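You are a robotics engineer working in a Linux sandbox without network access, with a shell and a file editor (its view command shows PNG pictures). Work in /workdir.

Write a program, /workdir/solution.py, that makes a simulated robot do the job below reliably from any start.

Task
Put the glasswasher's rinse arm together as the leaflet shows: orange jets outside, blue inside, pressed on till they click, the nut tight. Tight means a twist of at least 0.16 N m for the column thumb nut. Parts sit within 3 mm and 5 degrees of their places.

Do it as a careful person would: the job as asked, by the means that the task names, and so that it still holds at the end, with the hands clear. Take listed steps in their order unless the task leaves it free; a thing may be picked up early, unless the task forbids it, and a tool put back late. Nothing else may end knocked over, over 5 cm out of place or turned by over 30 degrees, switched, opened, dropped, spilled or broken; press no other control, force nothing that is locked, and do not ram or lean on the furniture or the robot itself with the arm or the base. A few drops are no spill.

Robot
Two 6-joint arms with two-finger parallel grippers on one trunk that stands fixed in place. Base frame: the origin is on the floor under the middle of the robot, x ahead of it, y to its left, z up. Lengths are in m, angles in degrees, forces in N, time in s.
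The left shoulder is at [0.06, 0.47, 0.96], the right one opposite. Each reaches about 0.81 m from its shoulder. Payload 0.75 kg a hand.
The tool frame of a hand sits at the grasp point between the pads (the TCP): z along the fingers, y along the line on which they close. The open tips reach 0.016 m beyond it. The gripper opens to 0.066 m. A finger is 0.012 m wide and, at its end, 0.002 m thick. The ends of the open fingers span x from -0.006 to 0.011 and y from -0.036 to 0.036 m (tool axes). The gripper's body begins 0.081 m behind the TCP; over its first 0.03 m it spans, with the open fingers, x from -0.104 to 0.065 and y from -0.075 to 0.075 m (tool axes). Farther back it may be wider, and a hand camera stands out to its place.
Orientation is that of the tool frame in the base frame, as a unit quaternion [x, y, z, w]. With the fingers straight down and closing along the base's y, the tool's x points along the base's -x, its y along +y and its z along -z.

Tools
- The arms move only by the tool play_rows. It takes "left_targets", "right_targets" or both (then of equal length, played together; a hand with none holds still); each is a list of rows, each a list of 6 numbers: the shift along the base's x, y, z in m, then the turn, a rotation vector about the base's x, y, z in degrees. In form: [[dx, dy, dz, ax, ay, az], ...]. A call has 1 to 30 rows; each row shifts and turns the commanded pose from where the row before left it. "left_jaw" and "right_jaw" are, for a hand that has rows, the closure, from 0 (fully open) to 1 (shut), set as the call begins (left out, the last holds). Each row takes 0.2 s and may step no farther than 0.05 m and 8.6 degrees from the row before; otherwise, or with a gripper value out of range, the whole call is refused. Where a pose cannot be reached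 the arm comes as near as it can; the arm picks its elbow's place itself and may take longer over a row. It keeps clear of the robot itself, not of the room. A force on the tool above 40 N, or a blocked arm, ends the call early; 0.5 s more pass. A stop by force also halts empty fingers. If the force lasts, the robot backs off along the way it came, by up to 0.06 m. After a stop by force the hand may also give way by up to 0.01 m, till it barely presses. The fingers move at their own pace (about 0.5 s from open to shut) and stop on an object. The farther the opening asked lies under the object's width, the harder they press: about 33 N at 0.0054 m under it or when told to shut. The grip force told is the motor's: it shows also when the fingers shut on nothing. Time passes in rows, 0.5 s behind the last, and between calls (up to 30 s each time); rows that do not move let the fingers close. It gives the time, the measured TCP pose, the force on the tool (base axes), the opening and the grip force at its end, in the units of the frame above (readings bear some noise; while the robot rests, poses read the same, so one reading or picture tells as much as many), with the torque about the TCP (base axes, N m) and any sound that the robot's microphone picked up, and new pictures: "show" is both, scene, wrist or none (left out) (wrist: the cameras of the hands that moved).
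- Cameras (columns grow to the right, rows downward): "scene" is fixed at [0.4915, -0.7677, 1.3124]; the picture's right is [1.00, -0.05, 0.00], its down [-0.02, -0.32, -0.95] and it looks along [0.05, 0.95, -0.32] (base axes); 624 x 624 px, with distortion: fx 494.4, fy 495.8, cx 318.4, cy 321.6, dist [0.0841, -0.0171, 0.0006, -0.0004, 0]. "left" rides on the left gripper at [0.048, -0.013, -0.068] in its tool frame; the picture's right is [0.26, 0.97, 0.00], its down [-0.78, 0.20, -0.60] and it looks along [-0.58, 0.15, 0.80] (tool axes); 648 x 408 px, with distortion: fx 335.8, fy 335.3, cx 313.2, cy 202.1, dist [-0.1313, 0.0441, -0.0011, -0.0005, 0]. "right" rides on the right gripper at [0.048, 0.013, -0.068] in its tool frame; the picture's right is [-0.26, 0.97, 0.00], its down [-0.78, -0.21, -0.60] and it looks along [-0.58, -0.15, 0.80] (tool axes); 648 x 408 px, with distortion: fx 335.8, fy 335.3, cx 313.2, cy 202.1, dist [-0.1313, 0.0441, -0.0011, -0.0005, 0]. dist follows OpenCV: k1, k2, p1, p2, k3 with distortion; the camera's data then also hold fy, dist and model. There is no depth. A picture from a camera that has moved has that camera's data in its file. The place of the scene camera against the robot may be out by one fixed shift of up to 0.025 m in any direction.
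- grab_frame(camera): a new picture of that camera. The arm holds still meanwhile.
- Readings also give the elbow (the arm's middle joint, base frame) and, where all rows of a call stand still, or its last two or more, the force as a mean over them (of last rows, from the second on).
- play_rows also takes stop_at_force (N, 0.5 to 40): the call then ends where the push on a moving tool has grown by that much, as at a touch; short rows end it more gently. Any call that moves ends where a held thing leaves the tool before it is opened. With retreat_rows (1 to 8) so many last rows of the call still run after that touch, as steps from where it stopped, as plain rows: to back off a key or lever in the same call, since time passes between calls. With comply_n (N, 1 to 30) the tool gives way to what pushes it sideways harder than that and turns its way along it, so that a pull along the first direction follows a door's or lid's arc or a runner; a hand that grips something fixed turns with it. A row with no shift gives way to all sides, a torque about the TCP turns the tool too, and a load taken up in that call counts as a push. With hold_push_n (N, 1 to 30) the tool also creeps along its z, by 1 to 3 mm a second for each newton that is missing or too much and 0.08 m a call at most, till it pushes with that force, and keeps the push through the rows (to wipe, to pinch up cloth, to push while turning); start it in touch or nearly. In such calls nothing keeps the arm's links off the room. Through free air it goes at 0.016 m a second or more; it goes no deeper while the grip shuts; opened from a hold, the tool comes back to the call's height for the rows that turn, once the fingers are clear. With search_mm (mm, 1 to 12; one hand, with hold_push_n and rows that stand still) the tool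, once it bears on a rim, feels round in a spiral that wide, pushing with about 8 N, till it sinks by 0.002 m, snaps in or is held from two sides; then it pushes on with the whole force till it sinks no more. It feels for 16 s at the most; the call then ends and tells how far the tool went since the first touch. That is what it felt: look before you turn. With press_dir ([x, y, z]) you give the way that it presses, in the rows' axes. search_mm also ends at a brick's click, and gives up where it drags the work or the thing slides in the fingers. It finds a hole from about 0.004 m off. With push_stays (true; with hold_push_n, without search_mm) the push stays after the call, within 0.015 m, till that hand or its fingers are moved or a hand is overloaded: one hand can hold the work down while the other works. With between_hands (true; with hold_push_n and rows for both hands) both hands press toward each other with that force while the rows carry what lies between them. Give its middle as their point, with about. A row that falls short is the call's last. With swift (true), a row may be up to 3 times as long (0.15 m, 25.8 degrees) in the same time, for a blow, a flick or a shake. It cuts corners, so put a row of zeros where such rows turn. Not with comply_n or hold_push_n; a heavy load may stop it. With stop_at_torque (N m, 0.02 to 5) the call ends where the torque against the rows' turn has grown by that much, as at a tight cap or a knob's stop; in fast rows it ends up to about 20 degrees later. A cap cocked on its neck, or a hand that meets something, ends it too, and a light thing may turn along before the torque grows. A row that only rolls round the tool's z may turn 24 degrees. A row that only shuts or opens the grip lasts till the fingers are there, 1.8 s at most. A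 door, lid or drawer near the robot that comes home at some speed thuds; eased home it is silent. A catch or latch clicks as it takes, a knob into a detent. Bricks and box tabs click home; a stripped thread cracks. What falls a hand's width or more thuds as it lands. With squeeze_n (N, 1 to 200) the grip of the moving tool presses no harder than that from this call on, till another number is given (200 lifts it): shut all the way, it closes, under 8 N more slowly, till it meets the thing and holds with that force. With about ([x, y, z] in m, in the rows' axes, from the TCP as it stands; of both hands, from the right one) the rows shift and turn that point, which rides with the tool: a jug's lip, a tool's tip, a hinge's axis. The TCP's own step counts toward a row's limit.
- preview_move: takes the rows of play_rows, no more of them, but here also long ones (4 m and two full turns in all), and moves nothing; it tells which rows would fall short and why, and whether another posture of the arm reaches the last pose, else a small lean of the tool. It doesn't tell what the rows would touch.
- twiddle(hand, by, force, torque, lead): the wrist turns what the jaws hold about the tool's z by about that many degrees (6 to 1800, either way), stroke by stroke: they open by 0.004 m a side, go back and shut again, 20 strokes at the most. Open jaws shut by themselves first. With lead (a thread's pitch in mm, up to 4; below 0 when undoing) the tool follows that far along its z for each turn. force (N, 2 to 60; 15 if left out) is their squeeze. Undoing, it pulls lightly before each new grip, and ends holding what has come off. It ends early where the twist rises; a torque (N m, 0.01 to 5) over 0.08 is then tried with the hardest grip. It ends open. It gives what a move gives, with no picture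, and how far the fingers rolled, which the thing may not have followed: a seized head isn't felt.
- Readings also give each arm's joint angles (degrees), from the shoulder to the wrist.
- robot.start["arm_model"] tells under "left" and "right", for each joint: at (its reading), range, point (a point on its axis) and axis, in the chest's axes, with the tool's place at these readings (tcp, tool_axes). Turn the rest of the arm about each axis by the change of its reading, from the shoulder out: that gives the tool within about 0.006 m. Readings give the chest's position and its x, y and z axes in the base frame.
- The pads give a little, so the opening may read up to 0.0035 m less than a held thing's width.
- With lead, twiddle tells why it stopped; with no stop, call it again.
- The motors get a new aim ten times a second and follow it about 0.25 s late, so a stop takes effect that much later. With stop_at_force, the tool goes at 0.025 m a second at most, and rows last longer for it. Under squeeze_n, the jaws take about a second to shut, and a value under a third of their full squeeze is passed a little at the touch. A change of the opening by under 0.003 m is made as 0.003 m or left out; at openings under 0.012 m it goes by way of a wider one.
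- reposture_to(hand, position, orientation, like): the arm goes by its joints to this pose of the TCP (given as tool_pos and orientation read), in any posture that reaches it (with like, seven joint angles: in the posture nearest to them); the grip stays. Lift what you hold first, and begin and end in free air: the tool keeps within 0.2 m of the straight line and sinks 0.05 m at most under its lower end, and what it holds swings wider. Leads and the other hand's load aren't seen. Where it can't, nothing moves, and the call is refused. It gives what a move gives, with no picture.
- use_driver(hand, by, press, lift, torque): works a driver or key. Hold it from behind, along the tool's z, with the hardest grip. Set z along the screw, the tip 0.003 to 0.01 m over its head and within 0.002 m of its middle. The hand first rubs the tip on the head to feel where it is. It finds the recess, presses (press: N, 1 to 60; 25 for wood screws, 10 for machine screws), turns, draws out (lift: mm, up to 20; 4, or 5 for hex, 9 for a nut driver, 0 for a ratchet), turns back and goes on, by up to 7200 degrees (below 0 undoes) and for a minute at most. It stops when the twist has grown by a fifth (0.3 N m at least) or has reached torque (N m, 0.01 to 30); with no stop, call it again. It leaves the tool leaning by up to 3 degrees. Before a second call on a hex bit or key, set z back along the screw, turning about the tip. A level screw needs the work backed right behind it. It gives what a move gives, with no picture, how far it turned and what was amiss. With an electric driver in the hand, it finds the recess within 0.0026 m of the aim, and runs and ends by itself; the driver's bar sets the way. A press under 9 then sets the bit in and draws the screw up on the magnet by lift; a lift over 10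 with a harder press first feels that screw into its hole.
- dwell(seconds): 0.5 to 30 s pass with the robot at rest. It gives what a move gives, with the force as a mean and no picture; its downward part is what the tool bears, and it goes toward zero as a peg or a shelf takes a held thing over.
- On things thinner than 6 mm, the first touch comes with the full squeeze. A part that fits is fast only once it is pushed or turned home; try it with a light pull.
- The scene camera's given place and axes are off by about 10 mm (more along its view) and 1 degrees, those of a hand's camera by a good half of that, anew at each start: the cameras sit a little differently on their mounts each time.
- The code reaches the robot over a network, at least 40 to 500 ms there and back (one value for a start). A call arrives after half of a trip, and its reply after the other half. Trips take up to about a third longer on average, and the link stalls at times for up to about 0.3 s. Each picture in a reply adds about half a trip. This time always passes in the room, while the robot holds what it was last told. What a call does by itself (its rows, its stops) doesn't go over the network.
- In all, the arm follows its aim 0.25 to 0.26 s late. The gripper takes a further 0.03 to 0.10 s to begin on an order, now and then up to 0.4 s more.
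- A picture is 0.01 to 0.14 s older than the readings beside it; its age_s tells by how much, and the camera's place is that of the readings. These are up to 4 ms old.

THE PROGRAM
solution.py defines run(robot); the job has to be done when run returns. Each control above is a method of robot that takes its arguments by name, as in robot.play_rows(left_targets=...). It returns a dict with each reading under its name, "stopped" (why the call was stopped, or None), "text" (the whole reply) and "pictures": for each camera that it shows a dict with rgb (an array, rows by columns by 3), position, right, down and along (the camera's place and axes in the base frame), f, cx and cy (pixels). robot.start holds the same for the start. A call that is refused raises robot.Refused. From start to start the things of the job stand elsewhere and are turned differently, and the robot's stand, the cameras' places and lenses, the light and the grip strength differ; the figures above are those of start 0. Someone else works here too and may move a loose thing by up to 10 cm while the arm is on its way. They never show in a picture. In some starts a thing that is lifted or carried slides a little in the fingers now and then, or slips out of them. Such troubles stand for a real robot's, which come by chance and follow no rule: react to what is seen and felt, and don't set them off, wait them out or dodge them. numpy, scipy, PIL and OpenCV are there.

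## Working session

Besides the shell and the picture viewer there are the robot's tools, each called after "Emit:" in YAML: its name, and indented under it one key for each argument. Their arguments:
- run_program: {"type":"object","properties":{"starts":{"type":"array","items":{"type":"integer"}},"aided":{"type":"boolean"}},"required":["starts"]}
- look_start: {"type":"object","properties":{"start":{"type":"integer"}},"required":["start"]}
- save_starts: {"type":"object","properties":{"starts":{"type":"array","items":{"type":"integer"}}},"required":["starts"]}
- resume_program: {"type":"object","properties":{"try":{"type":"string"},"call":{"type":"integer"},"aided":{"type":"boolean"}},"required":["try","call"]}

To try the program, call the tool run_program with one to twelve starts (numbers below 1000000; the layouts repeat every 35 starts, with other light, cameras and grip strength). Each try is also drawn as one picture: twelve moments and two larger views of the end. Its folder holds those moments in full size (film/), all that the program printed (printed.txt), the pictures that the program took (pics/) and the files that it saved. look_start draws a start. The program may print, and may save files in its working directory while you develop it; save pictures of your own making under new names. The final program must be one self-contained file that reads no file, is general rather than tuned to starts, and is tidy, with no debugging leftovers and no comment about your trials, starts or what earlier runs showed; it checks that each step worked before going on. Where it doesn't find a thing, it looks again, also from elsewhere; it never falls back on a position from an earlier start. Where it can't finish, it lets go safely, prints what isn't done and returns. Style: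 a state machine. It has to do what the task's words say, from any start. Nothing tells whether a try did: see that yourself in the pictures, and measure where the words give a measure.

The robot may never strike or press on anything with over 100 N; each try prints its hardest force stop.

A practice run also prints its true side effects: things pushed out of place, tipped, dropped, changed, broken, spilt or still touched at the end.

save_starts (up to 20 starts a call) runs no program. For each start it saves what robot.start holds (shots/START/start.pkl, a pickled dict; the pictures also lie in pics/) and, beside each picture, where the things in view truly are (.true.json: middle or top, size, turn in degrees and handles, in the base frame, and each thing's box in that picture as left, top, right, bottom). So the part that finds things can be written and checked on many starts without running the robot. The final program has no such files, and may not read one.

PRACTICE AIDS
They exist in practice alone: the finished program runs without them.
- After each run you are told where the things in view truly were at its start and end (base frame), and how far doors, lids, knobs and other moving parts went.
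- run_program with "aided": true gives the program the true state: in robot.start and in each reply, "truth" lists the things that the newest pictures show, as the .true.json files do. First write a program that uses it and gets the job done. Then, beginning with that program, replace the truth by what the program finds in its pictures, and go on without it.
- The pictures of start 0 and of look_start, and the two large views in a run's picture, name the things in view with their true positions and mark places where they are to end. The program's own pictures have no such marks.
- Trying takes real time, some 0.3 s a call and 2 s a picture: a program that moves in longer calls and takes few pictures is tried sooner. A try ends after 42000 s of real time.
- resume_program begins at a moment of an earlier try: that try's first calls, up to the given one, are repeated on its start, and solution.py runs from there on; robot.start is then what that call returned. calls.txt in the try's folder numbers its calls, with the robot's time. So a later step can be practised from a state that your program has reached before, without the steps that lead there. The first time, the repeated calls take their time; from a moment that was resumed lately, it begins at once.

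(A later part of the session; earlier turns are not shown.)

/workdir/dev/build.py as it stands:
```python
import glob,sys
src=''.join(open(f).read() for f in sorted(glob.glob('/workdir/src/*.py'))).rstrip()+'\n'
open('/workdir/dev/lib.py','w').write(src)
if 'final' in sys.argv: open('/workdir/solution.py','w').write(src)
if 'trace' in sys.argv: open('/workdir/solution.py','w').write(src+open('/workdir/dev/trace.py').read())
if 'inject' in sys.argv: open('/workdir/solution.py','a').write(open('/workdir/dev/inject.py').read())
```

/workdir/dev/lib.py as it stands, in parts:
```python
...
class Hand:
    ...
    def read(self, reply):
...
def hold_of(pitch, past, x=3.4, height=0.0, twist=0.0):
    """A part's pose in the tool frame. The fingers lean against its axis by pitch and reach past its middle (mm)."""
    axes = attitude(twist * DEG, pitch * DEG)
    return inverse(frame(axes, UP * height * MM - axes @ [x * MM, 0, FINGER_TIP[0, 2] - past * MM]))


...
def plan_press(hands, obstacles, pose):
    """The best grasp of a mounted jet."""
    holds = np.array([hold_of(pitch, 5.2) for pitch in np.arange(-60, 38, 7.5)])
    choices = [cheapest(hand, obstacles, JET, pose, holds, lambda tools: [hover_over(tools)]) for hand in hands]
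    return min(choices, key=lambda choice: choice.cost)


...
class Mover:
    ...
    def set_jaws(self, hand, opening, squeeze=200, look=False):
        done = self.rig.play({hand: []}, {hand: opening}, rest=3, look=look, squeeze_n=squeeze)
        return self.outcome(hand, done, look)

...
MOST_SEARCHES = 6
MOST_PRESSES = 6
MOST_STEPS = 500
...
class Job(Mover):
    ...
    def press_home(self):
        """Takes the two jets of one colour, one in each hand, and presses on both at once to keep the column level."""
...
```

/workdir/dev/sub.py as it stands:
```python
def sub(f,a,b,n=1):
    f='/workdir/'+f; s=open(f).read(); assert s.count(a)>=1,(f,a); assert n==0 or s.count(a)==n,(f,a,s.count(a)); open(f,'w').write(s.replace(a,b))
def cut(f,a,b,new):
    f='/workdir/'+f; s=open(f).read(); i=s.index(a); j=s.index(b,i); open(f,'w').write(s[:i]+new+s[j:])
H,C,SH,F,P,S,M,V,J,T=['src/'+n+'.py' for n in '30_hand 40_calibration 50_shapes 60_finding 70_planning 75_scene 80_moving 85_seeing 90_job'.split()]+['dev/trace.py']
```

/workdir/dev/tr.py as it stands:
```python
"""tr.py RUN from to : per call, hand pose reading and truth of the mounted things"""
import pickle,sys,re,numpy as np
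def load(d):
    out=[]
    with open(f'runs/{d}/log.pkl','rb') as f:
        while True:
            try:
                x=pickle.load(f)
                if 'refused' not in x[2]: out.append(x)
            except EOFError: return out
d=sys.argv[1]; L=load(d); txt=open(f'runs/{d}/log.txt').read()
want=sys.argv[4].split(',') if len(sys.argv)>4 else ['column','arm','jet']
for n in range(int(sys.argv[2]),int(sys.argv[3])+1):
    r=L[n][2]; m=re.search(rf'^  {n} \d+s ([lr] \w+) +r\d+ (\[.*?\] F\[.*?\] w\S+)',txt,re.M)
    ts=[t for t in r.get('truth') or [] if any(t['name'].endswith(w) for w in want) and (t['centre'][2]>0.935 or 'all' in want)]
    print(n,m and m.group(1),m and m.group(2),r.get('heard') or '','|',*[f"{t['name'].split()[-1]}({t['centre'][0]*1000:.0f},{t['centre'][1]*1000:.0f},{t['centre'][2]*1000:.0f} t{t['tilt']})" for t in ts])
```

```bash
cd /workdir && python dev/tr.py 033_start762 284 302 | sed -e 's/jet([34][0-9][0-9],[0-9]*,9[89][0-9] t[0-9]*)//g' -e 's/column([0-9,]*/col(/' | cut -c1-220; grep -n -e PAIR runs/033_start762/log.txt | sed -n '4,9p' | cut -c1-260;  python - <<'EOF'
import re
t=open('/workdir/runs/033_start762/log.txt').read()
for m in list(re.finditer(r'== press_home.*?\n((?:(?!^==).*\n)*)',t,re.M))[3:]:
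    n=re.findall(r'^  (\d+) \d+s l press',m[1],re.M); print(n[:1],n[-1:])
EOF
```

```text
284 r settle [296.6 73.6 1000.3] F[-4 -6 1] w32.5  | col( t0) arm(407,140,973 t0) jet(299,78,989 t0)   jet(516,202,989 t0)
285 r set_jaws [296.3 74.8 1000.1] F[2 5 3] w14.5  | col( t0) arm(407,140,974 t0) jet(298,79,989 t0)   jet(516,202,990 t0)
286 l travel [513.4 198.7 1050.9] F[-16 10 -6] w31.9  | col( t0) arm(407,140,974 t1) jet(298,79,988 t0)   jet(516,202,990 t1)
287 l glide [514.8 200.8 1001.7] F[20 -13 4] w31.9  | col( t0) arm(407,140,974 t1) jet(298,79,988 t0)   jet(515,202,991 t1)
288 l settle [515.8 201.1 1004.5] F[10 -6 -1] w31.9  | col( t0) arm(407,140,974 t1) jet(298,79,988 t0)   jet(515,202,991 t1)
289 l settle [516.9 199.8 1011.2] F[-2 2 -5] w31.9  | col( t0) arm(407,140,974 t1) jet(298,79,988 t0)   jet(515,202,991 t1)
290 l glide [516.4 200.0 1000.8] F[13 -8 4] w31.9  | col( t0) arm(407,140,974 t1) jet(298,79,988 t0)   jet(515,202,992 t1)
291 l settle [516.2 200.4 999.1] F[10 -6 2] w31.9  | col( t0) arm(407,140,974 t1) jet(298,79,987 t0)   jet(515,202,992 t1)
292 l settle [516.2 200.4 999.2] F[8 -5 3] w31.9  | col( t0) arm(407,140,974 t1) jet(298,79,987 t0)   jet(515,202,992 t1)
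293 l settle [516.9 198.9 998.1] F[16 -11 4] w31.9  | col( t0) arm(407,140,974 t1) jet(298,79,987 t0)   jet(515,202,992 t1)
294 l set_jaws [516.7 198.9 998.3] F[10 -6 0] w14.2  | col( t0) arm(407,140,974 t1) jet(298,79,987 t0)   jet(515,202,992 t1)
295 l press [516.2 199.9 997.2] F[1 -1 11] w14.2  | col( t0) arm(407,140,973 t1) jet(298,79,987 t0)   jet(515,203,992 t1)
296 l press [516.2 200.1 997.2] F[5 -2 16] w14.2  | col( t0) arm(407,140,973 t1) jet(298,79,986 t0)   jet(514,203,992 t1)
297 l press [516.4 200.4 997.3] F[-2 2 17] w14.2 snap | col( t0) arm(407,141,973 t1) jet(298,78,985 t1)   jet(514,203,992 t1)
298 l press [516.6 200.6 997.3] F[-3 2 19] w14.2  | col( t0) arm(407,141,973 t1) jet(298,78,985 t1)   jet(514,203,992 t1)
299 l press [516.5 200.9 997.1] F[14 -8 32] w14.2  | col( t0) arm(407,141,973 t1) jet(298,78,985 t1)   jet(514,203,992 t1)
300 l press [516.3 200.9 997.0] F[-2 0 10] w14.2  | col( t0) arm(407,141,973 t1) jet(298,78,986 t1)   jet(514,203,992 t1)
301 l let_go [514.8 198.0 997.0] F[0 -2 1] w31.9  | col( t0) arm(407,141,974 t1)    jet(514,205,991 t1)
302 r press_home [297.6 73.0 1029.5] F[-11 -19 -7] w31.6  | col( t0) arm(407,141,973 t0)    jet(514,206,989 t0)
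565:     PAIR ['right cost 2.9 hold p-38 at [350 105 988] yaw -149 pitch -38 open 32 q[72 41 49 -29 61 -132] seat None', 'left cost 0.4 hold p-0 at [461 173 988] yaw -104 pitch -0 open 32 q[-38 30 58 3 91 69] seat None']
625:     PAIR ['right cost 2.5 hold p-30 at [294 81 989] yaw -78 pitch -30 open 32 q[62 34 57 18 66 136] seat None', 'left cost 0.2 hold p-7 at [517 195 989] yaw 177 pitch -8 open 32 q[-33 32 56 6 86 152] seat None']
694:     PAIR ['right cost 3.7 hold p38 at [292 83 988] yaw 71 pitch 38 open 32 q[68 25 74 1 42 -4] seat None', 'left cost 1.8 hold p-23 at [517 192 988] yaw -154 pitch -22 open 32 q[-40 29 64 23 78 114] seat None']
['329'] ['337']
['370'] ['379']
['406'] ['414']
[] []
```

```bash
cd /workdir && grep -n -A3 "^JET = " src/50_shapes.py; python dev/tr.py 033_start762 368 380 | sed -e 's/jet([34][0-9][0-9],[0-9]*,9[89][0-9] t[0-9]*)//g' -e 's/column([0-9,]*/col(/' | cut -c1-220;  python dev/tr.py 033_start762 404 415 | sed -e 's/jet([34][0-9][0-9],[0-9]*,9[89][0-9] t[0-9]*)//g' -e 's/column([0-9,]*/col(/' | cut -c1-220; sed -n '625,760p' runs/033_start762/log.txt | grep -e near -e settled -e set_jaws | cut -c1-160; cat dev/presstruth.py | head -30
```

```text
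135:JET = Shape(Turned([(0, 0), (4.2, 0, SOFT), (4.2, -10), (7.9, -10), (8.1, 5, SOFT), (5, 10), (1.4, 10),
136-                    (1.4, 9.5, SOFT), (0, 9.5)]))
137-SPIGOTS = (-0.125, -0.065, 0.065, 0.125)
138-HUB = Turned([(8, 0, SOFT), (20.6, 0), (20.6, 26), (8, 26)])
368 l settle [512.0 195.4 994.5] F[7 -5 2] w31.9  | col( t0) arm(407,141,975 t1) jet(296,83,991 t0)   jet(518,198,990 t1)
369 l set_jaws [512.4 195.4 994.7] F[7 -3 2] w13.9  | col( t0) arm(407,140,976 t1) jet(296,83,992 t0)   jet(518,198,990 t1)
370 l press [512.5 195.8 991.5] F[-5 4 16] w13.9  | col( t0) arm(407,140,973 t1) jet(297,82,990 t1)   jet(518,198,987 t1)
371 l press [512.5 196.0 990.9] F[8 -6 27] w13.9  | col( t0) arm(407,140,973 t1) jet(297,81,991 t1)   jet(518,199,986 t1)
372 l press [512.2 196.3 990.9] F[2 -1 27] w13.9  | col( t0) arm(407,140,973 t1) jet(297,81,991 t1)   jet(517,199,986 t1)
373 l press [512.2 196.3 990.9] F[0 0 31] w13.9  | col( t0) arm(407,140,973 t1) jet(297,81,991 t1)   jet(517,199,986 t1)
374 l press [511.9 197.6 991.3] F[-15 9 26] w13.9  | col( t0) arm(407,140,973 t1) jet(298,80,990 t0)   jet(517,200,987 t1)
375 l press [511.9 197.5 991.7] F[-19 14 28] w13.9  | col( t0) arm(407,140,973 t1) jet(297,80,990 t0)   jet(517,200,987 t1)
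376 l press [512.4 196.5 991.3] F[5 -4 23] w13.9  | col( t0) arm(407,140,973 t1) jet(297,80,990 t1)   jet(518,199,987 t1)
377 l let_go [514.5 200.3 991.2] F[-3 2 2] w31.9  | col( t0) arm(407,140,974 t2) jet(296,84,991 t2)   jet(519,195,987 t2)
378 r press_home [300.8 68.4 1027.1] F[-9 -18 -7] w31.6  | col( t0) arm(407,140,974 t2) jet(295,85,992 t2)   jet(519,195,986 t2)
379 l press_home [514.5 197.4 1017.9] F[-16 10 -6] w31.9  | col( t0) arm(406,140,973 t0) jet(294,85,988 t0)   jet(519,194,989 t0)
380 l draw_off [514.0 196.5 1018.3] F[-8 5 -2] w43.8  | col( t0) arm(406,140,973 t0) jet(294,85,988 t0)   jet(519,194,989 t0)
404 l settle [511.3 188.2 996.5] F[9 -9 -0] w31.9  | col( t0) arm(407,140,974 t1) jet(294,86,986 t0)   jet(519,194,991 t1)
405 l set_jaws [510.9 188.2 996.9] F[5 -4 0] w14.5  | col( t0) arm(407,140,974 t1) jet(294,86,986 t0)   jet(519,194,991 t1)
406 l press [510.8 188.7 997.1] F[6 -6 15] w14.5  | col( t0) arm(407,140,973 t1) jet(294,86,985 t1)   jet(519,194,992 t1)
407 l press [510.9 188.8 997.5] F[-1 -0 15] w14.5  | col( t0) arm(407,140,973 t1) jet(294,86,985 t1)   jet(519,194,992 t1)
408 l press [510.5 189.4 996.7] F[9 -6 22] w14.5  | col( t0) arm(407,140,973 t1) jet(294,85,985 t1)   jet(518,195,992 t2)
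409 l press [510.4 189.9 996.3] F[2 -1 23] w14.5  | col( t0) arm(407,140,973 t1) jet(294,85,985 t1)   jet(518,195,992 t2)
410 l press [510.3 189.9 996.4] F[10 -6 30] w14.5  | col( t0) arm(407,140,973 t2) jet(294,85,985 t1)   jet(518,195,992 t2)
411 l press [510.2 189.4 997.3] F[-2 2 12] w14.5  | col( t0) arm(407,140,974 t2) jet(294,85,985 t1)   jet(518,195,993 t2)
412 l let_go [509.4 188.1 998.2] F[-8 8 -4] w31.6  | col( t0) arm(407,140,974 t2) jet(296,80,984 t2)   jet(516,200,994 t2)
413 r press_home [290.7 78.9 1016.8] F[0 2 -8] w31.9  | col( t0) arm(407,140,973 t0) jet(298,80,988 t0)   jet(516,201,989 t0)
414 l press_home [510.8 187.4 1028.3] F[-14 11 -5] w31.6  | col( t0) arm(407,140,973 t0) jet(298,80,988 t0)   jet(516,201,989 t0)
415 l draw_off [510.8 187.4 1028.3] F[-4 4 -1] w43.5  | col( t0) arm(407,140,973 t0) jet(298,80,988 t0)   jet(516,201,989 t0)
     near [293.9 80.8 990.4] t0.0 d [0.1 -0.6 1.9 0.0 0.0 0.0] s0.88 n61   TRUE [296 83 988] y-153 t0
     settled [-1.4 0.3 -2.8]
     settled [0.4 -1.6 -2.8]
  359 744s r set_jaws  r3 [296.4 71.6 995.9] F[7 13 1] w14.5   
     near [516.9 195.0 989.1] t0.0 d [0.2 0.3 0.5 0.0 0.0 -0.0] s0.83 n61   TRUE [518 198 989] y67 t0
     settled [-0.2 1.1 -2.1]
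     settled [-0.2 0.2 -4.6]
  369 763s l set_jaws  r3 [512.4 195.4 994.7] F[7 -3 2] w13.9   
     near [292.1 82.3 991.0] t0.0 d [0.5 -0.9 2.6 0.0 0.0 -0.0] s0.85 n53   TRUE [294 85 988] y-155 t0
     settled [0.9 -0.2 -2.3]
     settled [-1.2 0.2 -2.6]
  398 819s r set_jaws  r3 [290.4 79.8 999.0] F[2 5 4] w15.1   
     near [517.6 191.0 991.0] t0.0 d [1.0 -1.1 2.6 0.0 0.0 0.0] s0.81 n62   TRUE [519 194 991] y56 t1
     settled [-0.2 -0.1 -1.0]
     settled [0.1 0.3 -3.0]
  405 834s l set_jaws  r3 [510.9 188.2 996.9] F[5 -4 0] w14.5   
import pickle,sys,re,numpy as np
def load(d):
    out=[]
    with open(f'runs/{d}/log.pkl','rb') as f:
        while True:
            try:
                x=pickle.load(f)
                if 'refused' not in x[2]: out.append(x)
            except EOFError: return out
for d in sys.argv[1:]:
    L=load(d); print('###',d)
    ns=sorted({int(m.group(1)) for m in re.finditer(r'^  (\d+) \d+s [lr] press ',open(f'runs/{d}/log.txt').read(),re.M)})
    last=None
    for n in ns:
        if last!=n-1: print('--')
        last=n
        name,kw,r,_=L[n]
        js=[t for t in r.get('truth') or [] if t['name']=='rinse jet' and t['centre'][2]>0.97]
        a=[t for t in r.get('truth') or [] if t['name']=='rinse arm']
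        print(n,*[f"{s[0]}{r[s+'_force'][2]:.0f}" for s in('left','right') if s+'_targets' in kw], r.get('heard') or '-', 'arm',[t['tilt'] for t in a], [(round(t['centre'][0]*1000),round(t['centre'][1]*1000),round(t['centre'][2]*1000),t['tilt']) for t in js])
```

```bash
cd /workdir && cat > dev/pairs.py <<'EOF'
import re,glob,sys,numpy as np
Z=[]
for d in sorted(sum([glob.glob(f'runs/{a}_*') for a in sys.argv[1:]],[])):
    t=open(d+'/log.txt').read()
    for m in re.finditer(r'== press_home.*?\n((?:(?!^==).*\n)*)',t,re.M):
        b=m[1]; o=[]
        for g in re.finditer(r'near \[\S+ \S+ (\S+)\].*?TRUE \[\S+ \S+ (\S+)\](?:.*\n)+?     settled \[\S+ \S+ (\S+)\]\n(?:.*\n)+?     settled \[\S+ \S+ (\S+)\]\n  \d+ \d+s (\w) set_jaws.* w(\S+)',b):
            o.append(f"{g[5]} vis{float(g[1])-float(g[2]):+.1f} up{g[3]} z{g[4]}"); Z.append(float(g[4]))
        ps=re.findall(r'hold p(\S+)',b); F={s:[float(f) for f in re.findall(rf'\d+s {s} press .*F\[\S+ \S+ (\S+)\]',b)] for s in 'lr'}
        if o: print(d[5:8]+d[-3:],*ps,'|',*o,'| n',len(F['l']),'F',*[max(f,default=0) for f in F.values()],'snap'*(' snap' in b),'pop'*(' pop' in b),'FAIL'*('!!' in b))
print(np.percentile(Z,[0,10,50,90,100]))
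EOF
python dev/pairs.py 025 026 028 029 031 032 033
```

```text
025388 30 -15 | r vis+1.0 up-1.8 z1.1 l vis+1.2 up-2.6 z2.8 | n 3 F 18.0 21.0 snap  
025394 30 -15 | r vis+0.1 up-0.9 z-2.3 l vis+1.9 up-5.8 z-1.3 | n 5 F 27.0 26.0 snap  
025396 15 -7 | r vis+2.6 up-1.0 z5.0 l vis+0.5 up-6.2 z-1.6 | n 5 F 18.0 20.0 snap  
025398 -52 -7 | r vis+2.1 up-8.7 z2.3 l vis+1.4 up0.4 z-0.3 | n 3 F 21.0 17.0 snap  
025401 7 -7 | r vis+2.5 up-3.0 z-0.7 l vis+1.2 up-1.9 z-2.3 | n 5 F 23.0 22.0 snap  
025407 30 -23 | r vis+0.4 up-1.8 z-0.4 l vis+1.6 up-0.5 z-2.2 | n 4 F 21.0 23.0 snap  
026403 15 -7 | r vis-0.5 up0.9 z-1.5 l vis-0.7 up-2.5 z0.5 | n 4 F 20.0 33.0 snap  FAIL
026403 15 -0 | r vis-0.5 up-2.3 z-5.0 l vis-2.5 up-2.8 z-1.9 | n 4 F 21.0 29.0 snap  FAIL
026411 30 -7 | r vis-0.4 up-4.3 z-3.0 l vis+0.7 up-2.9 z0.9 | n 6 F 22.0 30.0 snap  FAIL
026411 30 -7 | r vis+2.6 up-2.8 z1.9 l vis+0.2 up-0.7 z-3.1 | n 5 F 21.0 27.0   FAIL
026411 -45 -0 | r vis+2.3 up-1.9 z-3.6 l vis+2.2 up-2.4 z-1.5 | n 7 F 34.0 33.0   FAIL
026411 -45 -7 | r vis+2.2 up-9.8 z2.0 l vis+1.9 up-2.6 z-5.2 | n 6 F 32.0 30.0   FAIL
026411 30 7 | r vis+0.1 up-4.7 z0.9 l vis+1.8 up-1.6 z-2.9 | n 3 F 22.0 20.0 snap  
026412 23 -7 | r vis+2.7 up-9.1 z-1.1 l vis+1.4 up-1.5 z-2.0 | n 5 F 25.0 22.0 snap  
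026413 -45 -7 | r vis+0.5 up-1.4 z-4.9 l vis+1.3 up-0.1 z-2.6 | n 3 F 21.0 18.0 snap  
026418 38 -7 | r vis+0.3 up-7.5 z-5.3 l vis-3.2 up1.1 z-0.2 | n 3 F 21.0 15.0 snap  
028700 38 7 | r vis+0.4 up-15.4 z-3.6 l vis+1.3 up-1.6 z-1.6 | n 6 F 24.0 34.0 snap  
028701 30 -7 | r vis+0.6 up-1.7 z-0.1 l vis+1.8 up0.4 z0.6 | n 4 F 25.0 20.0 snap  
028702 23 -7 | r vis+0.7 up-4.8 z-2.6 l vis+1.1 up-2.6 z3.1 | n 4 F 18.0 16.0 snap  
028703 30 -15 | r vis+2.0 up-0.5 z-1.8 l vis+1.0 up-5.0 z-3.7 | n 3 F 20.0 20.0 snap  
028705 15 7 | r vis+2.2 up-2.5 z-1.3 l vis+1.8 up-2.3 z0.3 | n 3 F 18.0 21.0 snap  
028708 7 -7 | r vis+0.2 up-0.8 z-2.5 l vis+1.7 up-2.1 z1.9 | n 6 F 23.0 30.0 snap  
028709 38 -15 | r vis+1.5 up-3.0 z-0.2 l vis+1.4 up-2.4 z0.9 | n 3 F 16.0 20.0 snap  
028710 15 -7 | r vis+0.8 up-7.4 z0.1 l vis-0.3 up-2.8 z-0.5 | n 5 F 24.0 24.0 snap  
029712 -38 -0 | r vis+1.5 up-1.7 z-1.2 l vis-0.7 up-2.6 z-2.7 | n 4 F 22.0 25.0 snap  
029713 -45 7 | r vis+2.3 up-7.5 z-0.2 l vis+1.3 up-3.1 z-1.8 | n 4 F 24.0 18.0 snap  
029714 38 -7 | r vis-1.6 up-9.2 z0.2 l vis+0.4 up0.5 z0.8 | n 4 F 23.0 17.0 snap  
029715 15 -7 | r vis+1.9 up-1.1 z-2.8 l vis+1.5 up0.0 z0.4 | n 3 F 25.0 19.0 snap  
029716 -15 7 | l vis+0.9 up0.6 z1.2 r vis+1.9 up-2.1 z-1.4 | n 3 F 25.0 22.0 snap  
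029717 -45 -7 | r vis+0.2 up-3.0 z-3.2 l vis+1.1 up-1.1 z-2.6 | n 3 F 23.0 13.0 snap  
029718 15 -7 | r vis-0.5 up-0.6 z-1.0 l vis+0.5 up-1.1 z-2.5 | n 1 F 15.0 12.0 snap  
029719 23 -7 | r vis-0.7 up-1.1 z0.8 l vis+0.3 up-0.3 z-3.4 | n 8 F 33.0 29.0   FAIL
029719 23 7 | r vis-0.9 up-4.1 z-1.4 l vis+2.5 up-2.9 z0.4 | n 6 F 25.0 26.0 snap  
029720 15 -15 | l vis+0.9 up-2.6 z-2.6 r vis+1.2 up-0.7 z-5.4 | n 3 F 24.0 27.0 snap  
029721 30 -7 | r vis+1.0 up-2.9 z-1.6 l vis+1.4 up-1.5 z-2.3 | n 6 F 28.0 21.0 snap  
029722 30 -23 | r vis+1.7 up-2.0 z-2.6 l vis-0.5 up-1.5 z-1.1 | n 6 F 30.0 20.0 snap  
029723 30 -7 | r vis-0.1 up-2.0 z-2.4 l vis+1.7 up-2.6 z-1.5 | n 6 F 31.0 22.0 snap  
031727 23 -15 | r vis+2.4 up-3.0 z-0.2 l vis-0.3 up-1.3 z-5.1 | n 7 F 37.0 27.0   FAIL
031727 23 -0 | r vis+1.5 up-2.8 z-1.5 l vis+1.4 up-2.5 z-2.2 | n 4 F 17.0 17.0 snap  
032412 23 -15 | r vis+2.6 up1.2 z0.7 l vis+0.3 up-3.0 z-3.5 | n 5 F 18.0 26.0 snap  FAIL
032412 30 -23 | r vis+2.8 up-5.2 z-1.1 l vis+0.5 up-1.2 z-5.2 | n 3 F 24.0 16.0 snap  
032714 38 -7 | r vis-1.8 up2.1 z-5.0 l vis-0.5 up-4.1 z-1.5 | n 1 F 19.0 18.0 snap  
032727 23 -7 | r vis+2.8 up-5.6 z-0.6 l vis+0.8 up-2.0 z1.1 | n 4 F 16.0 19.0 snap  
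032731 23 -7 | r vis-1.1 up-3.5 z0.6 l vis-0.3 up-4.4 z-3.2 | n 4 F 18.0 21.0 snap  
033412 23 -7 | r vis+0.9 up-0.2 z-1.4 l vis+0.4 up-2.7 z0.9 | n 8 F 30.0 27.0 snap  
033727 30 -15 | r vis+1.6 up-3.5 z-2.5 l vis+1.4 up-4.1 z0.4 | n 5 F 24.0 19.0 snap  
033762 23 -7 | r vis+2.6 up-1.7 z-2.9 l vis+0.3 up-2.3 z-1.1 | n 7 F 28.0 33.0 snap pop FAIL
033762 30 15 | r vis+2.6 up-2.3 z-4.5 | n 0 F 0 0   FAIL
033762 30 7 | r vis+2.6 up-2.6 z-2.2 l vis+0.1 up1.2 z-3.0 | n 6 F 32.0 30.0 snap  FAIL
033762 -38 -0 | r vis+0.8 up-4.5 z-0.4 l vis+0.1 up-2.5 z-0.7 | n 6 F 27.0 33.0   FAIL
033762 -30 -7 | r vis+2.4 up-2.8 z-2.8 l vis+0.1 up-2.1 z-4.6 | n 7 F 31.0 34.0   FAIL
033762 38 -23 | r vis+3.0 up-2.3 z-2.6 l vis+0.0 up-1.0 z-3.0 | n 6 F 30.0 35.0   FAIL
033765 23 -15 | r vis+0.4 up-4.0 z0.1 l vis+1.7 up-2.8 z1.5 | n 5 F 20.0 23.0 snap  
[-5.4  -3.66 -1.5   1.02  5.  ]
```

```bash
cd /workdir/dev && cat > e3.py <<'EOF'
from sub import *
sub(P,'''    """The best grasp of a mounted jet."""
    holds = np.array([hold_of(pitch, 5.2) for pitch in np.arange(-60, 38, 7.5)])
''','''    """The best grasp of a mounted jet: high enough for the fingertips to stay off the rinse arm if the hand sags."""
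    holds = np.array([hold_of(pitch, 5.2, height=2.5) for pitch in np.arange(-60, 38, 7.5)])
''')
sub(J,'MOST_PRESSES = 6','MOST_PRESSES = 8')
EOF
python e3.py && python build.py trace && cd ..; awk 'length>120' dev/lib.py | head -3
```

```text
(no output)
```

Emit:
run_program:
  starts: [762,411,403,719,740,741,742,743,744,745]
  aided: true

```text
start 762: the program ran to its end; ended at 980 s after 484 calls; force stops 1, the hardest at 40 N; side effects: none; picture: runs/034_start762/film.png
truly, at the start (base frame, m): rinse column middle [0.354, 0.142, 0.96], turned -136.0 degrees; bearing ring middle [0.429, 0.396, 0.918], turned 85.0 degrees; rinse arm middle [0.587, 0.266, 0.925], turned 96.0 degrees; thrust collar middle [0.62, 0.069, 0.905], turned -15.0 degrees; rinse jet middle [0.502, -0.166, 0.908], turned -52.0 degrees; rinse jet middle [0.497, -0.001, 0.92], turned -34.0 degrees; rinse jet middle [0.518, 0.295, 0.92], turned -28.0 degrees; column thumb nut middle [0.363, -0.174, 0.907], turned -51.0 degrees; rinse parts board middle [0.47, 0.14, 0.909], turned -90.0 degrees
truly, at the end (base frame, m): rinse column middle [0.403, 0.141, 0.96], turned -135.0 degrees; rinse arm middle [0.403, 0.141, 0.973], turned 46.0 degrees; rinse jet middle [0.316, 0.052, 0.988], turned -154.0 degrees; rinse jet middle [0.358, 0.095, 0.988], turned -150.0 degrees; rinse jet middle [0.449, 0.188, 0.988], turned 167.0 degrees; rinse jet middle [0.491, 0.231, 0.988], turned -161.0 degrees; column thumb nut middle [0.403, 0.141, 1.004], turned -167.0 degrees; teal t-shirt middle [0.398, 0.584, 0.932], its own corners (two of the hem, then the upper outer ends) [[0.319, 0.579, 0.901], [0.391, 0.589, 0.901], [0.448, 0.486, 0.901], [0.343, 0.661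, 0.901]], the middle of its top edge [0.482, 0.562, 0.905], 20% lying open; bench brush middle [0.55, 0.52, 0.907], turned -82.0 degrees; cupping bowl middle [0.58, 0.71, 0.931], turned -90.0 degrees
truly, parts that move: grinder crank turns from 0 (shut) to 360 (open) degrees: -0 at the start, -0 to -0 on the way, -0 at the end; print key slides from 0 (shut) to 3 (open) mm: -0 at the start, -0 to -0 on the way, -0 at the end
Setback: the white ring is not where it was.
Setback: a jet has not clicked.
Setback: the left hand's move ended early (stopped in row 4 (left hand): the force on the tool passed its limit at 40 N (the readings are from after the stop); the commanded pose is now the measured one).
Setback: the thumb nut slipped out of the left hand.
The rinse arm is put together.

start 411: the program ran to its end; ended at 680 s after 380 calls; force stops 0; side effects: none; picture: runs/034_start411/film.png
truly, at the start (base frame, m): rinse column middle [0.462, 0.186, 0.96], turned -120.0 degrees; bearing ring middle [0.565, 0.391, 0.918], turned -163.0 degrees; rinse arm middle [0.592, 0.187, 0.925], turned -90.0 degrees; thrust collar middle [0.602, 0.001, 0.917], turned 100.0 degrees; rinse jet middle [0.468, -0.14, 0.908], turned 76.0 degrees; rinse jet middle [0.473, -0.079, 0.92], turned 162.0 degrees; rinse jet middle [0.407, 0.419, 0.92], turned -112.0 degrees; column thumb nut middle [0.571, -0.118, 0.914], turned 178.0 degrees; teal t-shirt middle [0.448, 0.634, 0.932], its own corners (two of the hem, then the upper outer ends) [[0.369, 0.629, 0.901], [0.441, 0.639, 0.901], [0.498, 0.536, 0.901], [0.393, 0.711, 0.901]], the middle of its top edge [0.532, 0.612, 0.905], 20% lying open; folded teal t-shirt middle [0.436, 0.916, 0.952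], turned -90.0 degrees; folded teal t-shirt middle [0.442, 0.91, 0.931], turned -89.0 degrees; folded teal t-shirt middle [0.445, 0.914, 0.91], turned -91.0 degrees; rinse parts board middle [0.514, 0.186, 0.909], turned -90.0 degrees; bench brush middle [0.6, 0.57, 0.907], turned -82.0 degrees; cupping bowl middle [0.63, 0.76, 0.931], turned -90.0 degrees
truly, at the end (base frame, m): rinse column middle [0.462, 0.185, 0.96], turned -120.0 degrees; rinse arm middle [0.463, 0.185, 0.973], turned -119.0 degrees; rinse jet middle [0.524, 0.294, 0.988], turned 173.0 degrees; rinse jet middle [0.431, 0.128, 0.988], turned -151.0 degrees; rinse jet middle [0.495, 0.242, 0.988], turned 46.0 degrees; rinse jet middle [0.402, 0.076, 0.988], turned 141.0 degrees; column thumb nut middle [0.462, 0.185, 1.004], turned -172.0 degrees; teal t-shirt middle [0.448, 0.634, 0.932], its own corners (two of the hem, then the upper outer ends) [[0.369, 0.629, 0.901], [0.441, 0.639, 0.901], [0.498, 0.536, 0.901], [0.393, 0.711, 0.901]], the middle of its top edge [0.532, 0.612, 0.905], 20% lying open; bench brush middle [0.6, 0.57, 0.907], turned -82.0 degrees; rinse parts board middle [0.514, 0.186, 0.909], turned -90.0 degrees
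truly, parts that move: print key slides from 0 (shut) to 3 (open) mm: -0 at the start, -0 to -0 on the way, -0 at the end; grinder crank turns from 0 (shut) to 360 (open) degrees: -0 at the start, -0 to -0 on the way, -0 at the end; label printer cover turns from 0 (shut) to 95 (open) degrees: -0 at the start, -0 to -0 on the way, -0 at the end
The rinse arm is put together.

start 403: the program ran to its end; ended at 756 s after 416 calls; force stops 0; side effects: none; picture: runs/034_start403/film.png
truly, at the start (base frame, m): rinse column middle [0.379, 0.124, 0.96], turned 163.0 degrees; bearing ring middle [0.36, 0.39, 0.918], turned 143.0 degrees; rinse arm middle [0.57, 0.182, 0.925], turned 94.0 degrees; thrust collar middle [0.573, -0.038, 0.917], turned 23.0 degrees; rinse jet middle [0.382, -0.185, 0.908], turned -65.0 degrees; rinse jet middle [0.417, 0.285, 0.92], turned -163.0 degrees; rinse jet middle [0.499, -0.027, 0.92], turned -158.0 degrees; rinse jet middle [0.498, 0.395, 0.92], turned 159.0 degrees; column thumb nut middle [0.385, -0.042, 0.919], turned -54.0 degrees; rinse parts board middle [0.47, 0.14, 0.909], turned -90.0 degrees; cup of grounds middle [0.67, 0.33, 0.933], turned -90.0 degrees; roasted bean jar middle [0.71, 0.2, 0.95], turned -90.0 degrees
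truly, at the end (base frame, m): rinse column middle [0.406, 0.123, 0.96], turned 163.0 degrees; rinse arm middle [0.406, 0.123, 0.973], turned 62.0 degrees; thrust collar middle [0.406, 0.123, 0.991], turned 53.0 degrees; rinse jet middle [0.464, 0.233, 0.988], turned 121.0 degrees; rinse jet middle [0.436, 0.18, 0.988], turned 168.0 degrees; rinse jet middle [0.375, 0.065, 0.988], turned -117.0 degrees; rinse jet middle [0.348, 0.012, 0.988], turned 118.0 degrees; column thumb nut middle [0.406, 0.123, 1.004], turned -19.0 degrees; teal t-shirt middle [0.398, 0.584, 0.932], its own corners (two of the hem, then the upper outer ends) [[0.319, 0.579, 0.901], [0.391, 0.589, 0.901], [0.448, 0.486, 0.901], [0.343, 0.661, 0.901]], the middle of its top edge [0.482, 0.562, 0.905], 20% lying open; bench brush middle [0.55, 0.52, 0.907], turned -82.0 degrees; cupping bowl middle [0.58, 0.71, 0.931], turned -90.0 degrees; rinse parts board middle [0.471, 0.14, 0.909], turned -90.0 degrees
truly, parts that move: grinder crank turns from 0 (shut) to 360 (open) degrees: -0 at the start, -0 to -0 on the way, -0 at the end; print key slides from 0 (shut) to 3 (open) mm: -0 at the start, -0 to -0 on the way, -0 at the end
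Setback: the thumb nut slipped out of the left hand.
The rinse arm is put together.

start 719: the program ran to its end; ended at 685 s after 371 calls; force stops 0; side effects: none; picture: runs/034_start719/film.png
truly, at the start (base frame, m): rinse column middle [0.408, 0.143, 0.96], turned 123.0 degrees; bearing ring middle [0.473, 0.365, 0.918], turned -63.0 degrees; rinse arm middle [0.579, 0.138, 0.925], turned -100.0 degrees; thrust collar middle [0.4, 0.015, 0.917], turned -90.0 degrees; rinse jet middle [0.515, -0.181, 0.91], turned -100.0 degrees; rinse jet middle [0.483, 0.0, 0.92], turned -168.0 degrees; rinse jet middle [0.43, 0.4, 0.92], turned -16.0 degrees; column thumb nut middle [0.349, -0.067, 0.919], turned 110.0 degrees; rinse parts board middle [0.47, 0.14, 0.909], turned -90.0 degrees
truly, at the end (base frame, m): rinse column middle [0.408, 0.143, 0.96], turned 122.0 degrees; bearing ring middle [0.408, 0.143, 0.954], turned -152.0 degrees; rinse arm middle [0.407, 0.143, 0.973], turned 29.0 degrees; thrust collar middle [0.408, 0.143, 0.991], turned -61.0 degrees; rinse jet middle [0.298, 0.083, 0.988], turned 49.0 degrees; rinse jet middle [0.35, 0.112, 0.988], turned -167.0 degrees; rinse jet middle [0.464, 0.174, 0.988], turned 104.0 degrees; rinse jet middle [0.517, 0.203, 0.988], turned 84.0 degrees; column thumb nut middle [0.408, 0.143, 1.004], turned 25.0 degrees; teal t-shirt middle [0.398, 0.584, 0.932], its own corners (two of the hem, then the upper outer ends) [[0.319, 0.58, 0.901], [0.391, 0.589, 0.901], [0.447, 0.486, 0.901], [0.343, 0.661, 0.901]], the middle of its top edge [0.482, 0.562, 0.905], 20% lying open; bench brush middle [0.55, 0.52, 0.907], turned -82.0 degrees; cupping bowl middle [0.58, 0.71,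 0.931], turned -90.0 degrees
truly, parts that move: grinder crank turns from 0 (shut) to 360 (open) degrees: -0 at the start, -0 to -0 on the way, -0 at the end; print key slides from 0 (shut) to 3 (open) mm: -0 at the start, -0 to -0 on the way, -0 at the end; label printer cover turns from 0 (shut) to 95 (open) degrees: -0 at the start, -0 to -0 on the way, -0 at the end
The rinse arm is put together.

start 740: the program ran to its end; ended at 813 s after 445 calls; force stops 0; side effects: none; picture: runs/034_start740/film.png
truly, at the start (base frame, m): rinse column middle [0.43, 0.09, 0.96], turned -90.0 degrees; bearing ring middle [0.485, 0.313, 0.918], turned 42.0 degrees; rinse arm middle [0.548, 0.09, 0.925], turned -90.0 degrees; thrust collar middle [0.557, -0.128, 0.917], turned -21.0 degrees; rinse jet middle [0.384, -0.179, 0.92], turned 166.0 degrees; rinse jet middle [0.445, 0.248, 0.92], turned -176.0 degrees; rinse jet middle [0.498, -0.252, 0.908], turned -113.0 degrees; rinse jet middle [0.378, 0.298, 0.92], turned -167.0 degrees; column thumb nut middle [0.5, -0.128, 0.919], turned -21.0 degrees; rinse parts board middle [0.47, 0.09, 0.909], turned -90.0 degrees; sample pouch middle [0.62, -0.73, 0.906]
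truly, at the end (base frame, m): rinse column middle [0.43, 0.089, 0.96], turned -90.0 degrees; rinse arm middle [0.43, 0.088, 0.973], turned -130.0 degrees; thrust collar middle [0.43, 0.088, 0.991], turned 29.0 degrees; rinse jet middle [0.35, -0.007, 0.988], turned -88.0 degrees; rinse jet middle [0.472, 0.138, 0.988], turned 141.0 degrees; rinse jet middle [0.388, 0.039, 0.988], turned -155.0 degrees; rinse jet middle [0.511, 0.184, 0.988], turned 60.0 degrees; column thumb nut middle [0.43, 0.089, 1.004], turned 10.0 degrees; teal t-shirt middle [0.398, 0.534, 0.932], its own corners (two of the hem, then the upper outer ends) [[0.319, 0.529, 0.901], [0.391, 0.539, 0.901], [0.448, 0.436, 0.901], [0.343, 0.611, 0.901]], the middle of its top edge [0.482, 0.512, 0.905], 20% lying open; bench brush middle [0.55, 0.47, 0.907], turned -82.0 degrees; cupping bowl middle [0.58, 0.66, 0.931], turned -90.0 degrees; folded teal t-shirt middle [0.386, 0.816, 0.952], turned -90.0 degrees; folded teal t-shirt middle [0.392, 0.81, 0.931], turned -89.0 degrees; folded teal t-shirt middle [0.395, 0.814, 0.91], turned -91.0 degrees
truly, parts that move: grinder crank turns from 0 (shut) to 360 (open) degrees: -0 at the start, -0 to -0 on the way, -0 at the end; print key slides from 0 (shut) to 3 (open) mm: -0 at the start, -0 to -0 on the way, -0 at the end; label printer cover turns from 0 (shut) to 95 (open) degrees: -0 at the start, -0 to -0 on the way, -0 at the end
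Setback: a jet has not clicked.
The rinse arm is put together.

start 741: the program ran to its end; ended at 691 s after 427 calls; force stops 0; side effects: none; picture: runs/034_start741/film.png
truly, at the start (base frame, m): rinse column middle [0.349, 0.135, 0.96], turned -114.0 degrees; bearing ring middle [0.361, 0.015, 0.918], turned 97.0 degrees; rinse arm middle [0.592, 0.133, 0.925], turned 93.0 degrees; thrust collar middle [0.536, -0.132, 0.917], turned 26.0 degrees; rinse jet middle [0.494, -0.083, 0.92], turned -144.0 degrees; rinse jet middle [0.464, 0.305, 0.92], turned 109.0 degrees; rinse jet middle [0.478, -0.001, 0.92], turned 149.0 degrees; rinse jet middle [0.436, 0.344, 0.92], turned 96.0 degrees; column thumb nut middle [0.399, -0.165, 0.91], turned -59.0 degrees; rinse parts board middle [0.47, 0.14, 0.909], turned -90.0 degrees
truly, at the end (base frame, m): rinse column middle [0.405, 0.131, 0.96], turned -118.0 degrees; bearing ring middle [0.404, 0.131, 0.954], turned 126.0 degrees; rinse arm middle [0.404, 0.131, 0.973], turned -150.0 degrees; thrust collar middle [0.405, 0.131, 0.991], turned 86.0 degrees; rinse jet middle [0.296, 0.068, 0.988], turned -160.0 degrees; rinse jet middle [0.348, 0.098, 0.988], turned 134.0 degrees; rinse jet middle [0.46, 0.163, 0.988], turned -106.0 degrees; rinse jet middle [0.512, 0.193, 0.988], turned 154.0 degrees; column thumb nut middle [0.405, 0.131, 1.004], turned 120.0 degrees; teal t-shirt middle [0.398, 0.584, 0.932], its own corners (two of the hem, then the upper outer ends) [[0.319, 0.579, 0.901], [0.391, 0.589, 0.901], [0.448, 0.486, 0.901], [0.343, 0.661, 0.901]], the middle of its top edge [0.482, 0.562, 0.905], 20% lying open; cupping bowl middle [0.58, 0.71, 0.931], turned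 -90.0 degrees
truly, parts that move: grinder crank turns from 0 (shut) to 360 (open) degrees: -0 at the start, -0 to -0 on the way, -0 at the end; print key slides from 0 (shut) to 3 (open) mm: -0 at the start, -0 to -0 on the way, -0 at the end; label printer cover turns from 0 (shut) to 95 (open) degrees: -0 at the start, -0 to -0 on the way, -0 at the end
The rinse arm is put together.

start 742: the program ran to its end; ended at 699 s after 436 calls; force stops 0; side effects: none; picture: runs/034_start742/film.png
truly, at the start (base frame, m): rinse column middle [0.403, 0.132, 0.96], turned -34.0 degrees; bearing ring middle [0.46, 0.337, 0.918], turned -13.0 degrees; rinse arm middle [0.594, 0.119, 0.925], turned 80.0 degrees; thrust collar middle [0.493, 0.011, 0.917], turned 55.0 degrees; rinse jet middle [0.503, -0.177, 0.908], turned 81.0 degrees; rinse jet middle [0.404, 0.319, 0.92], turned 91.0 degrees; rinse jet middle [0.366, -0.136, 0.92], turned -165.0 degrees; rinse jet middle [0.358, 0.374, 0.92], turned 61.0 degrees; column thumb nut middle [0.421, -0.034, 0.919], turned -156.0 degrees; rinse parts board middle [0.47, 0.14, 0.909], turned -90.0 degrees
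truly, at the end (base frame, m): rinse column middle [0.402, 0.132, 0.96], turned -35.0 degrees; rinse arm middle [0.402, 0.132, 0.973], turned 55.0 degrees; thrust collar middle [0.402, 0.132, 0.991], turned 90.0 degrees; rinse jet middle [0.439, 0.185, 0.988], turned 162.0 degrees; rinse jet middle [0.365, 0.078, 0.988], turned -125.0 degrees; rinse jet middle [0.33, 0.029, 0.988], turned 127.0 degrees; column thumb nut middle [0.402, 0.132, 1.004], turned 103.0 degrees; teal t-shirt middle [0.398, 0.584, 0.932], its own corners (two of the hem, then the upper outer ends) [[0.319, 0.579, 0.901], [0.391, 0.589, 0.901], [0.448, 0.486, 0.901], [0.343, 0.661, 0.901]], the middle of its top edge [0.482, 0.562, 0.905], 20% lying open
truly, parts that move: grinder crank turns from 0 (shut) to 360 (open) degrees: -0 at the start, -0 to -0 on the way, -0 at the end; print key slides from 0 (shut) to 3 (open) mm: -0 at the start, -0 to -0 on the way, -0 at the end
The rinse arm is put together.

start 743: the program ran to its end; ended at 713 s after 387 calls; force stops 0; side effects: none; picture: runs/034_start743/film.png
truly, at the start (base frame, m): rinse column middle [0.363, 0.046, 0.96], turned -35.0 degrees; bearing ring middle [0.35, -0.086, 0.918], turned 49.0 degrees; rinse arm middle [0.608, -0.118, 0.924], turned -130.0 degrees; thrust collar middle [0.585, 0.041, 0.917], turned 88.0 degrees; rinse jet middle [0.456, -0.11, 0.92], turned -122.0 degrees; rinse jet middle [0.445, 0.225, 0.92], turned 158.0 degrees; rinse jet middle [0.359, -0.27, 0.908], turned 71.0 degrees; column thumb nut middle [0.405, -0.222, 0.919], turned 93.0 degrees; rinse parts board middle [0.47, 0.04, 0.909], turned -90.0 degrees
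truly, at the end (base frame, m): rinse column middle [0.395, 0.069, 0.96], turned -37.0 degrees; bearing ring middle [0.395, 0.069, 0.954], turned 48.0 degrees; rinse arm middle [0.395, 0.069, 0.973], turned -135.0 degrees; thrust collar middle [0.395, 0.069, 0.991], turned 105.0 degrees; rinse jet middle [0.483, 0.158, 0.988], turned 33.0 degrees; rinse jet middle [0.35, 0.023, 0.988], turned 119.0 degrees; rinse jet middle [0.441, 0.115, 0.988], turned -91.0 degrees; rinse jet middle [0.307, -0.02, 0.988], turned 121.0 degrees; column thumb nut middle [0.395, 0.069, 1.004], turned 68.0 degrees; teal t-shirt middle [0.398, 0.484, 0.932], its own corners (two of the hem, then the upper outer ends) [[0.319, 0.479, 0.901], [0.391, 0.489, 0.901], [0.448, 0.386, 0.901], [0.343, 0.561, 0.901]], the middle of its top edge [0.482, 0.462, 0.905], 20% lying open; bench brush middle [0.55, 0.42, 0.907], turned -82.0 degrees; folded teal t-shirt middle [0.386, 0.766, 0.952], turned -90.0 degrees; folded teal t-shirt middle [0.392, 0.76, 0.931], turned -89.0 degrees; cupping bowl middle [0.58, 0.61, 0.931], turned -90.0 degrees; folded teal t-shirt middle [0.395, 0.764, 0.91], turned -91.0 degrees; cupping bowl middle [0.58, 0.715, 0.931], turned -90.0 degrees
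truly, parts that move: grinder crank turns from 0 (shut) to 360 (open) degrees: -0 at the start, -0 to -0 on the way, -0 at the end; print key slides from 0 (shut) to 3 (open) mm: -0 at the start, -0 to -0 on the way, -0 at the end
The rinse arm is put together.

start 744: the program ran to its end; ended at 661 s after 395 calls; force stops 0; side effects: none; picture: runs/034_start744/film.png
truly, at the start (base frame, m): rinse column middle [0.366, 0.141, 0.96], turned -69.0 degrees; bearing ring middle [0.467, 0.385, 0.918], turned 109.0 degrees; rinse arm middle [0.548, 0.14, 0.925], turned -90.0 degrees; thrust collar middle [0.567, -0.047, 0.917], turned -142.0 degrees; rinse jet middle [0.502, -0.201, 0.908], turned -34.0 degrees; rinse jet middle [0.451, 0.254, 0.92], turned 158.0 degrees; rinse jet middle [0.516, -0.05, 0.92], turned 158.0 degrees; rinse jet middle [0.569, 0.319, 0.92], turned 159.0 degrees; column thumb nut middle [0.382, -0.149, 0.919], turned 7.0 degrees; rinse parts board middle [0.47, 0.14, 0.909], turned -90.0 degrees
truly, at the end (base frame, m): rinse column middle [0.408, 0.14, 0.96], turned -70.0 degrees; rinse arm middle [0.408, 0.14, 0.973], turned -153.0 degrees; thrust collar middle [0.408, 0.141, 0.991], turned -106.0 degrees; rinse jet middle [0.297, 0.082, 0.988], turned -143.0 degrees; rinse jet middle [0.465, 0.17, 0.988], turned 59.0 degrees; rinse jet middle [0.35, 0.11, 0.988], turned -61.0 degrees; rinse jet middle [0.519, 0.197, 0.988], turned 74.0 degrees; column thumb nut middle [0.408, 0.14, 1.004], turned -78.0 degrees; teal t-shirt middle [0.398, 0.584, 0.932], its own corners (two of the hem, then the upper outer ends) [[0.319, 0.579, 0.901], [0.391, 0.589, 0.901], [0.448, 0.486, 0.901], [0.343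, 0.661, 0.901]], the middle of its top edge [0.482, 0.562, 0.905], 20% lying open; bench brush middle [0.55, 0.52, 0.907], turned -82.0 degrees; cupping bowl middle [0.58, 0.71, 0.931], turned -90.0 degrees
truly, parts that move: grinder crank turns from 0 (shut) to 360 (open) degrees: -0 at the start, -0 to -0 on the way, -0 at the end; print key slides from 0 (shut) to 3 (open) mm: -0 at the start, -0 to -0 on the way, -0 at the end; label printer cover turns from 0 (shut) to 95 (open) degrees: -0 at the start, -0 to -0 on the way, -0 at the end
The rinse arm is put together.

start 745: the program ran to its end; ended at 712 s after 417 calls; force stops 0; side effects: none; picture: runs/034_start745/film.png
truly, at the start (base frame, m): rinse column middle [0.395, 0.133, 0.96], turned 166.0 degrees; bearing ring middle [0.559, 0.345, 0.918], turned 99.0 degrees; rinse arm middle [0.555, 0.059, 0.925], turned 77.0 degrees; thrust collar middle [0.336, -0.071, 0.913], turned -97.0 degrees; rinse jet middle [0.375, -0.168, 0.908], turned 79.0 degrees; rinse jet middle [0.416, 0.33, 0.92], turned 40.0 degrees; rinse jet middle [0.414, -0.095, 0.92], turned -140.0 degrees; rinse jet middle [0.359, 0.33, 0.92], turned 147.0 degrees; column thumb nut middle [0.514, -0.127, 0.919], turned 162.0 degrees; rinse parts board middle [0.47, 0.14, 0.909], turned -90.0 degrees
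truly, at the end (base frame, m): rinse column middle [0.396, 0.132, 0.96], turned 167.0 degrees; rinse arm middle [0.396, 0.132, 0.973], turned 51.0 degrees; rinse jet middle [0.475, 0.229, 0.988], turned -174.0 degrees; rinse jet middle [0.354, 0.082, 0.988], turned -174.0 degrees; rinse jet middle [0.316, 0.036, 0.988], turned -162.0 degrees; teal t-shirt middle [0.398, 0.584, 0.932], its own corners (two of the hem, then the upper outer ends) [[0.319, 0.579, 0.901], [0.391, 0.589, 0.901], [0.448, 0.486, 0.901], [0.343, 0.661, 0.901]], the middle of its top edge [0.482, 0.562, 0.905], 20% lying open; bench brush middle [0.55, 0.52, 0.907], turned -82.0 degrees; cupping bowl middle [0.58, 0.71, 0.931], turned -90.0 degrees
truly, parts that move: grinder crank turns from 0 (shut) to 360 (open) degrees: -0 at the start, -0 to -0 on the way, -0 at the end; print key slides from 0 (shut) to 3 (open) mm: -0 at the start, -0 to -0 on the way, -0 at the end
The rinse arm is put together.
```

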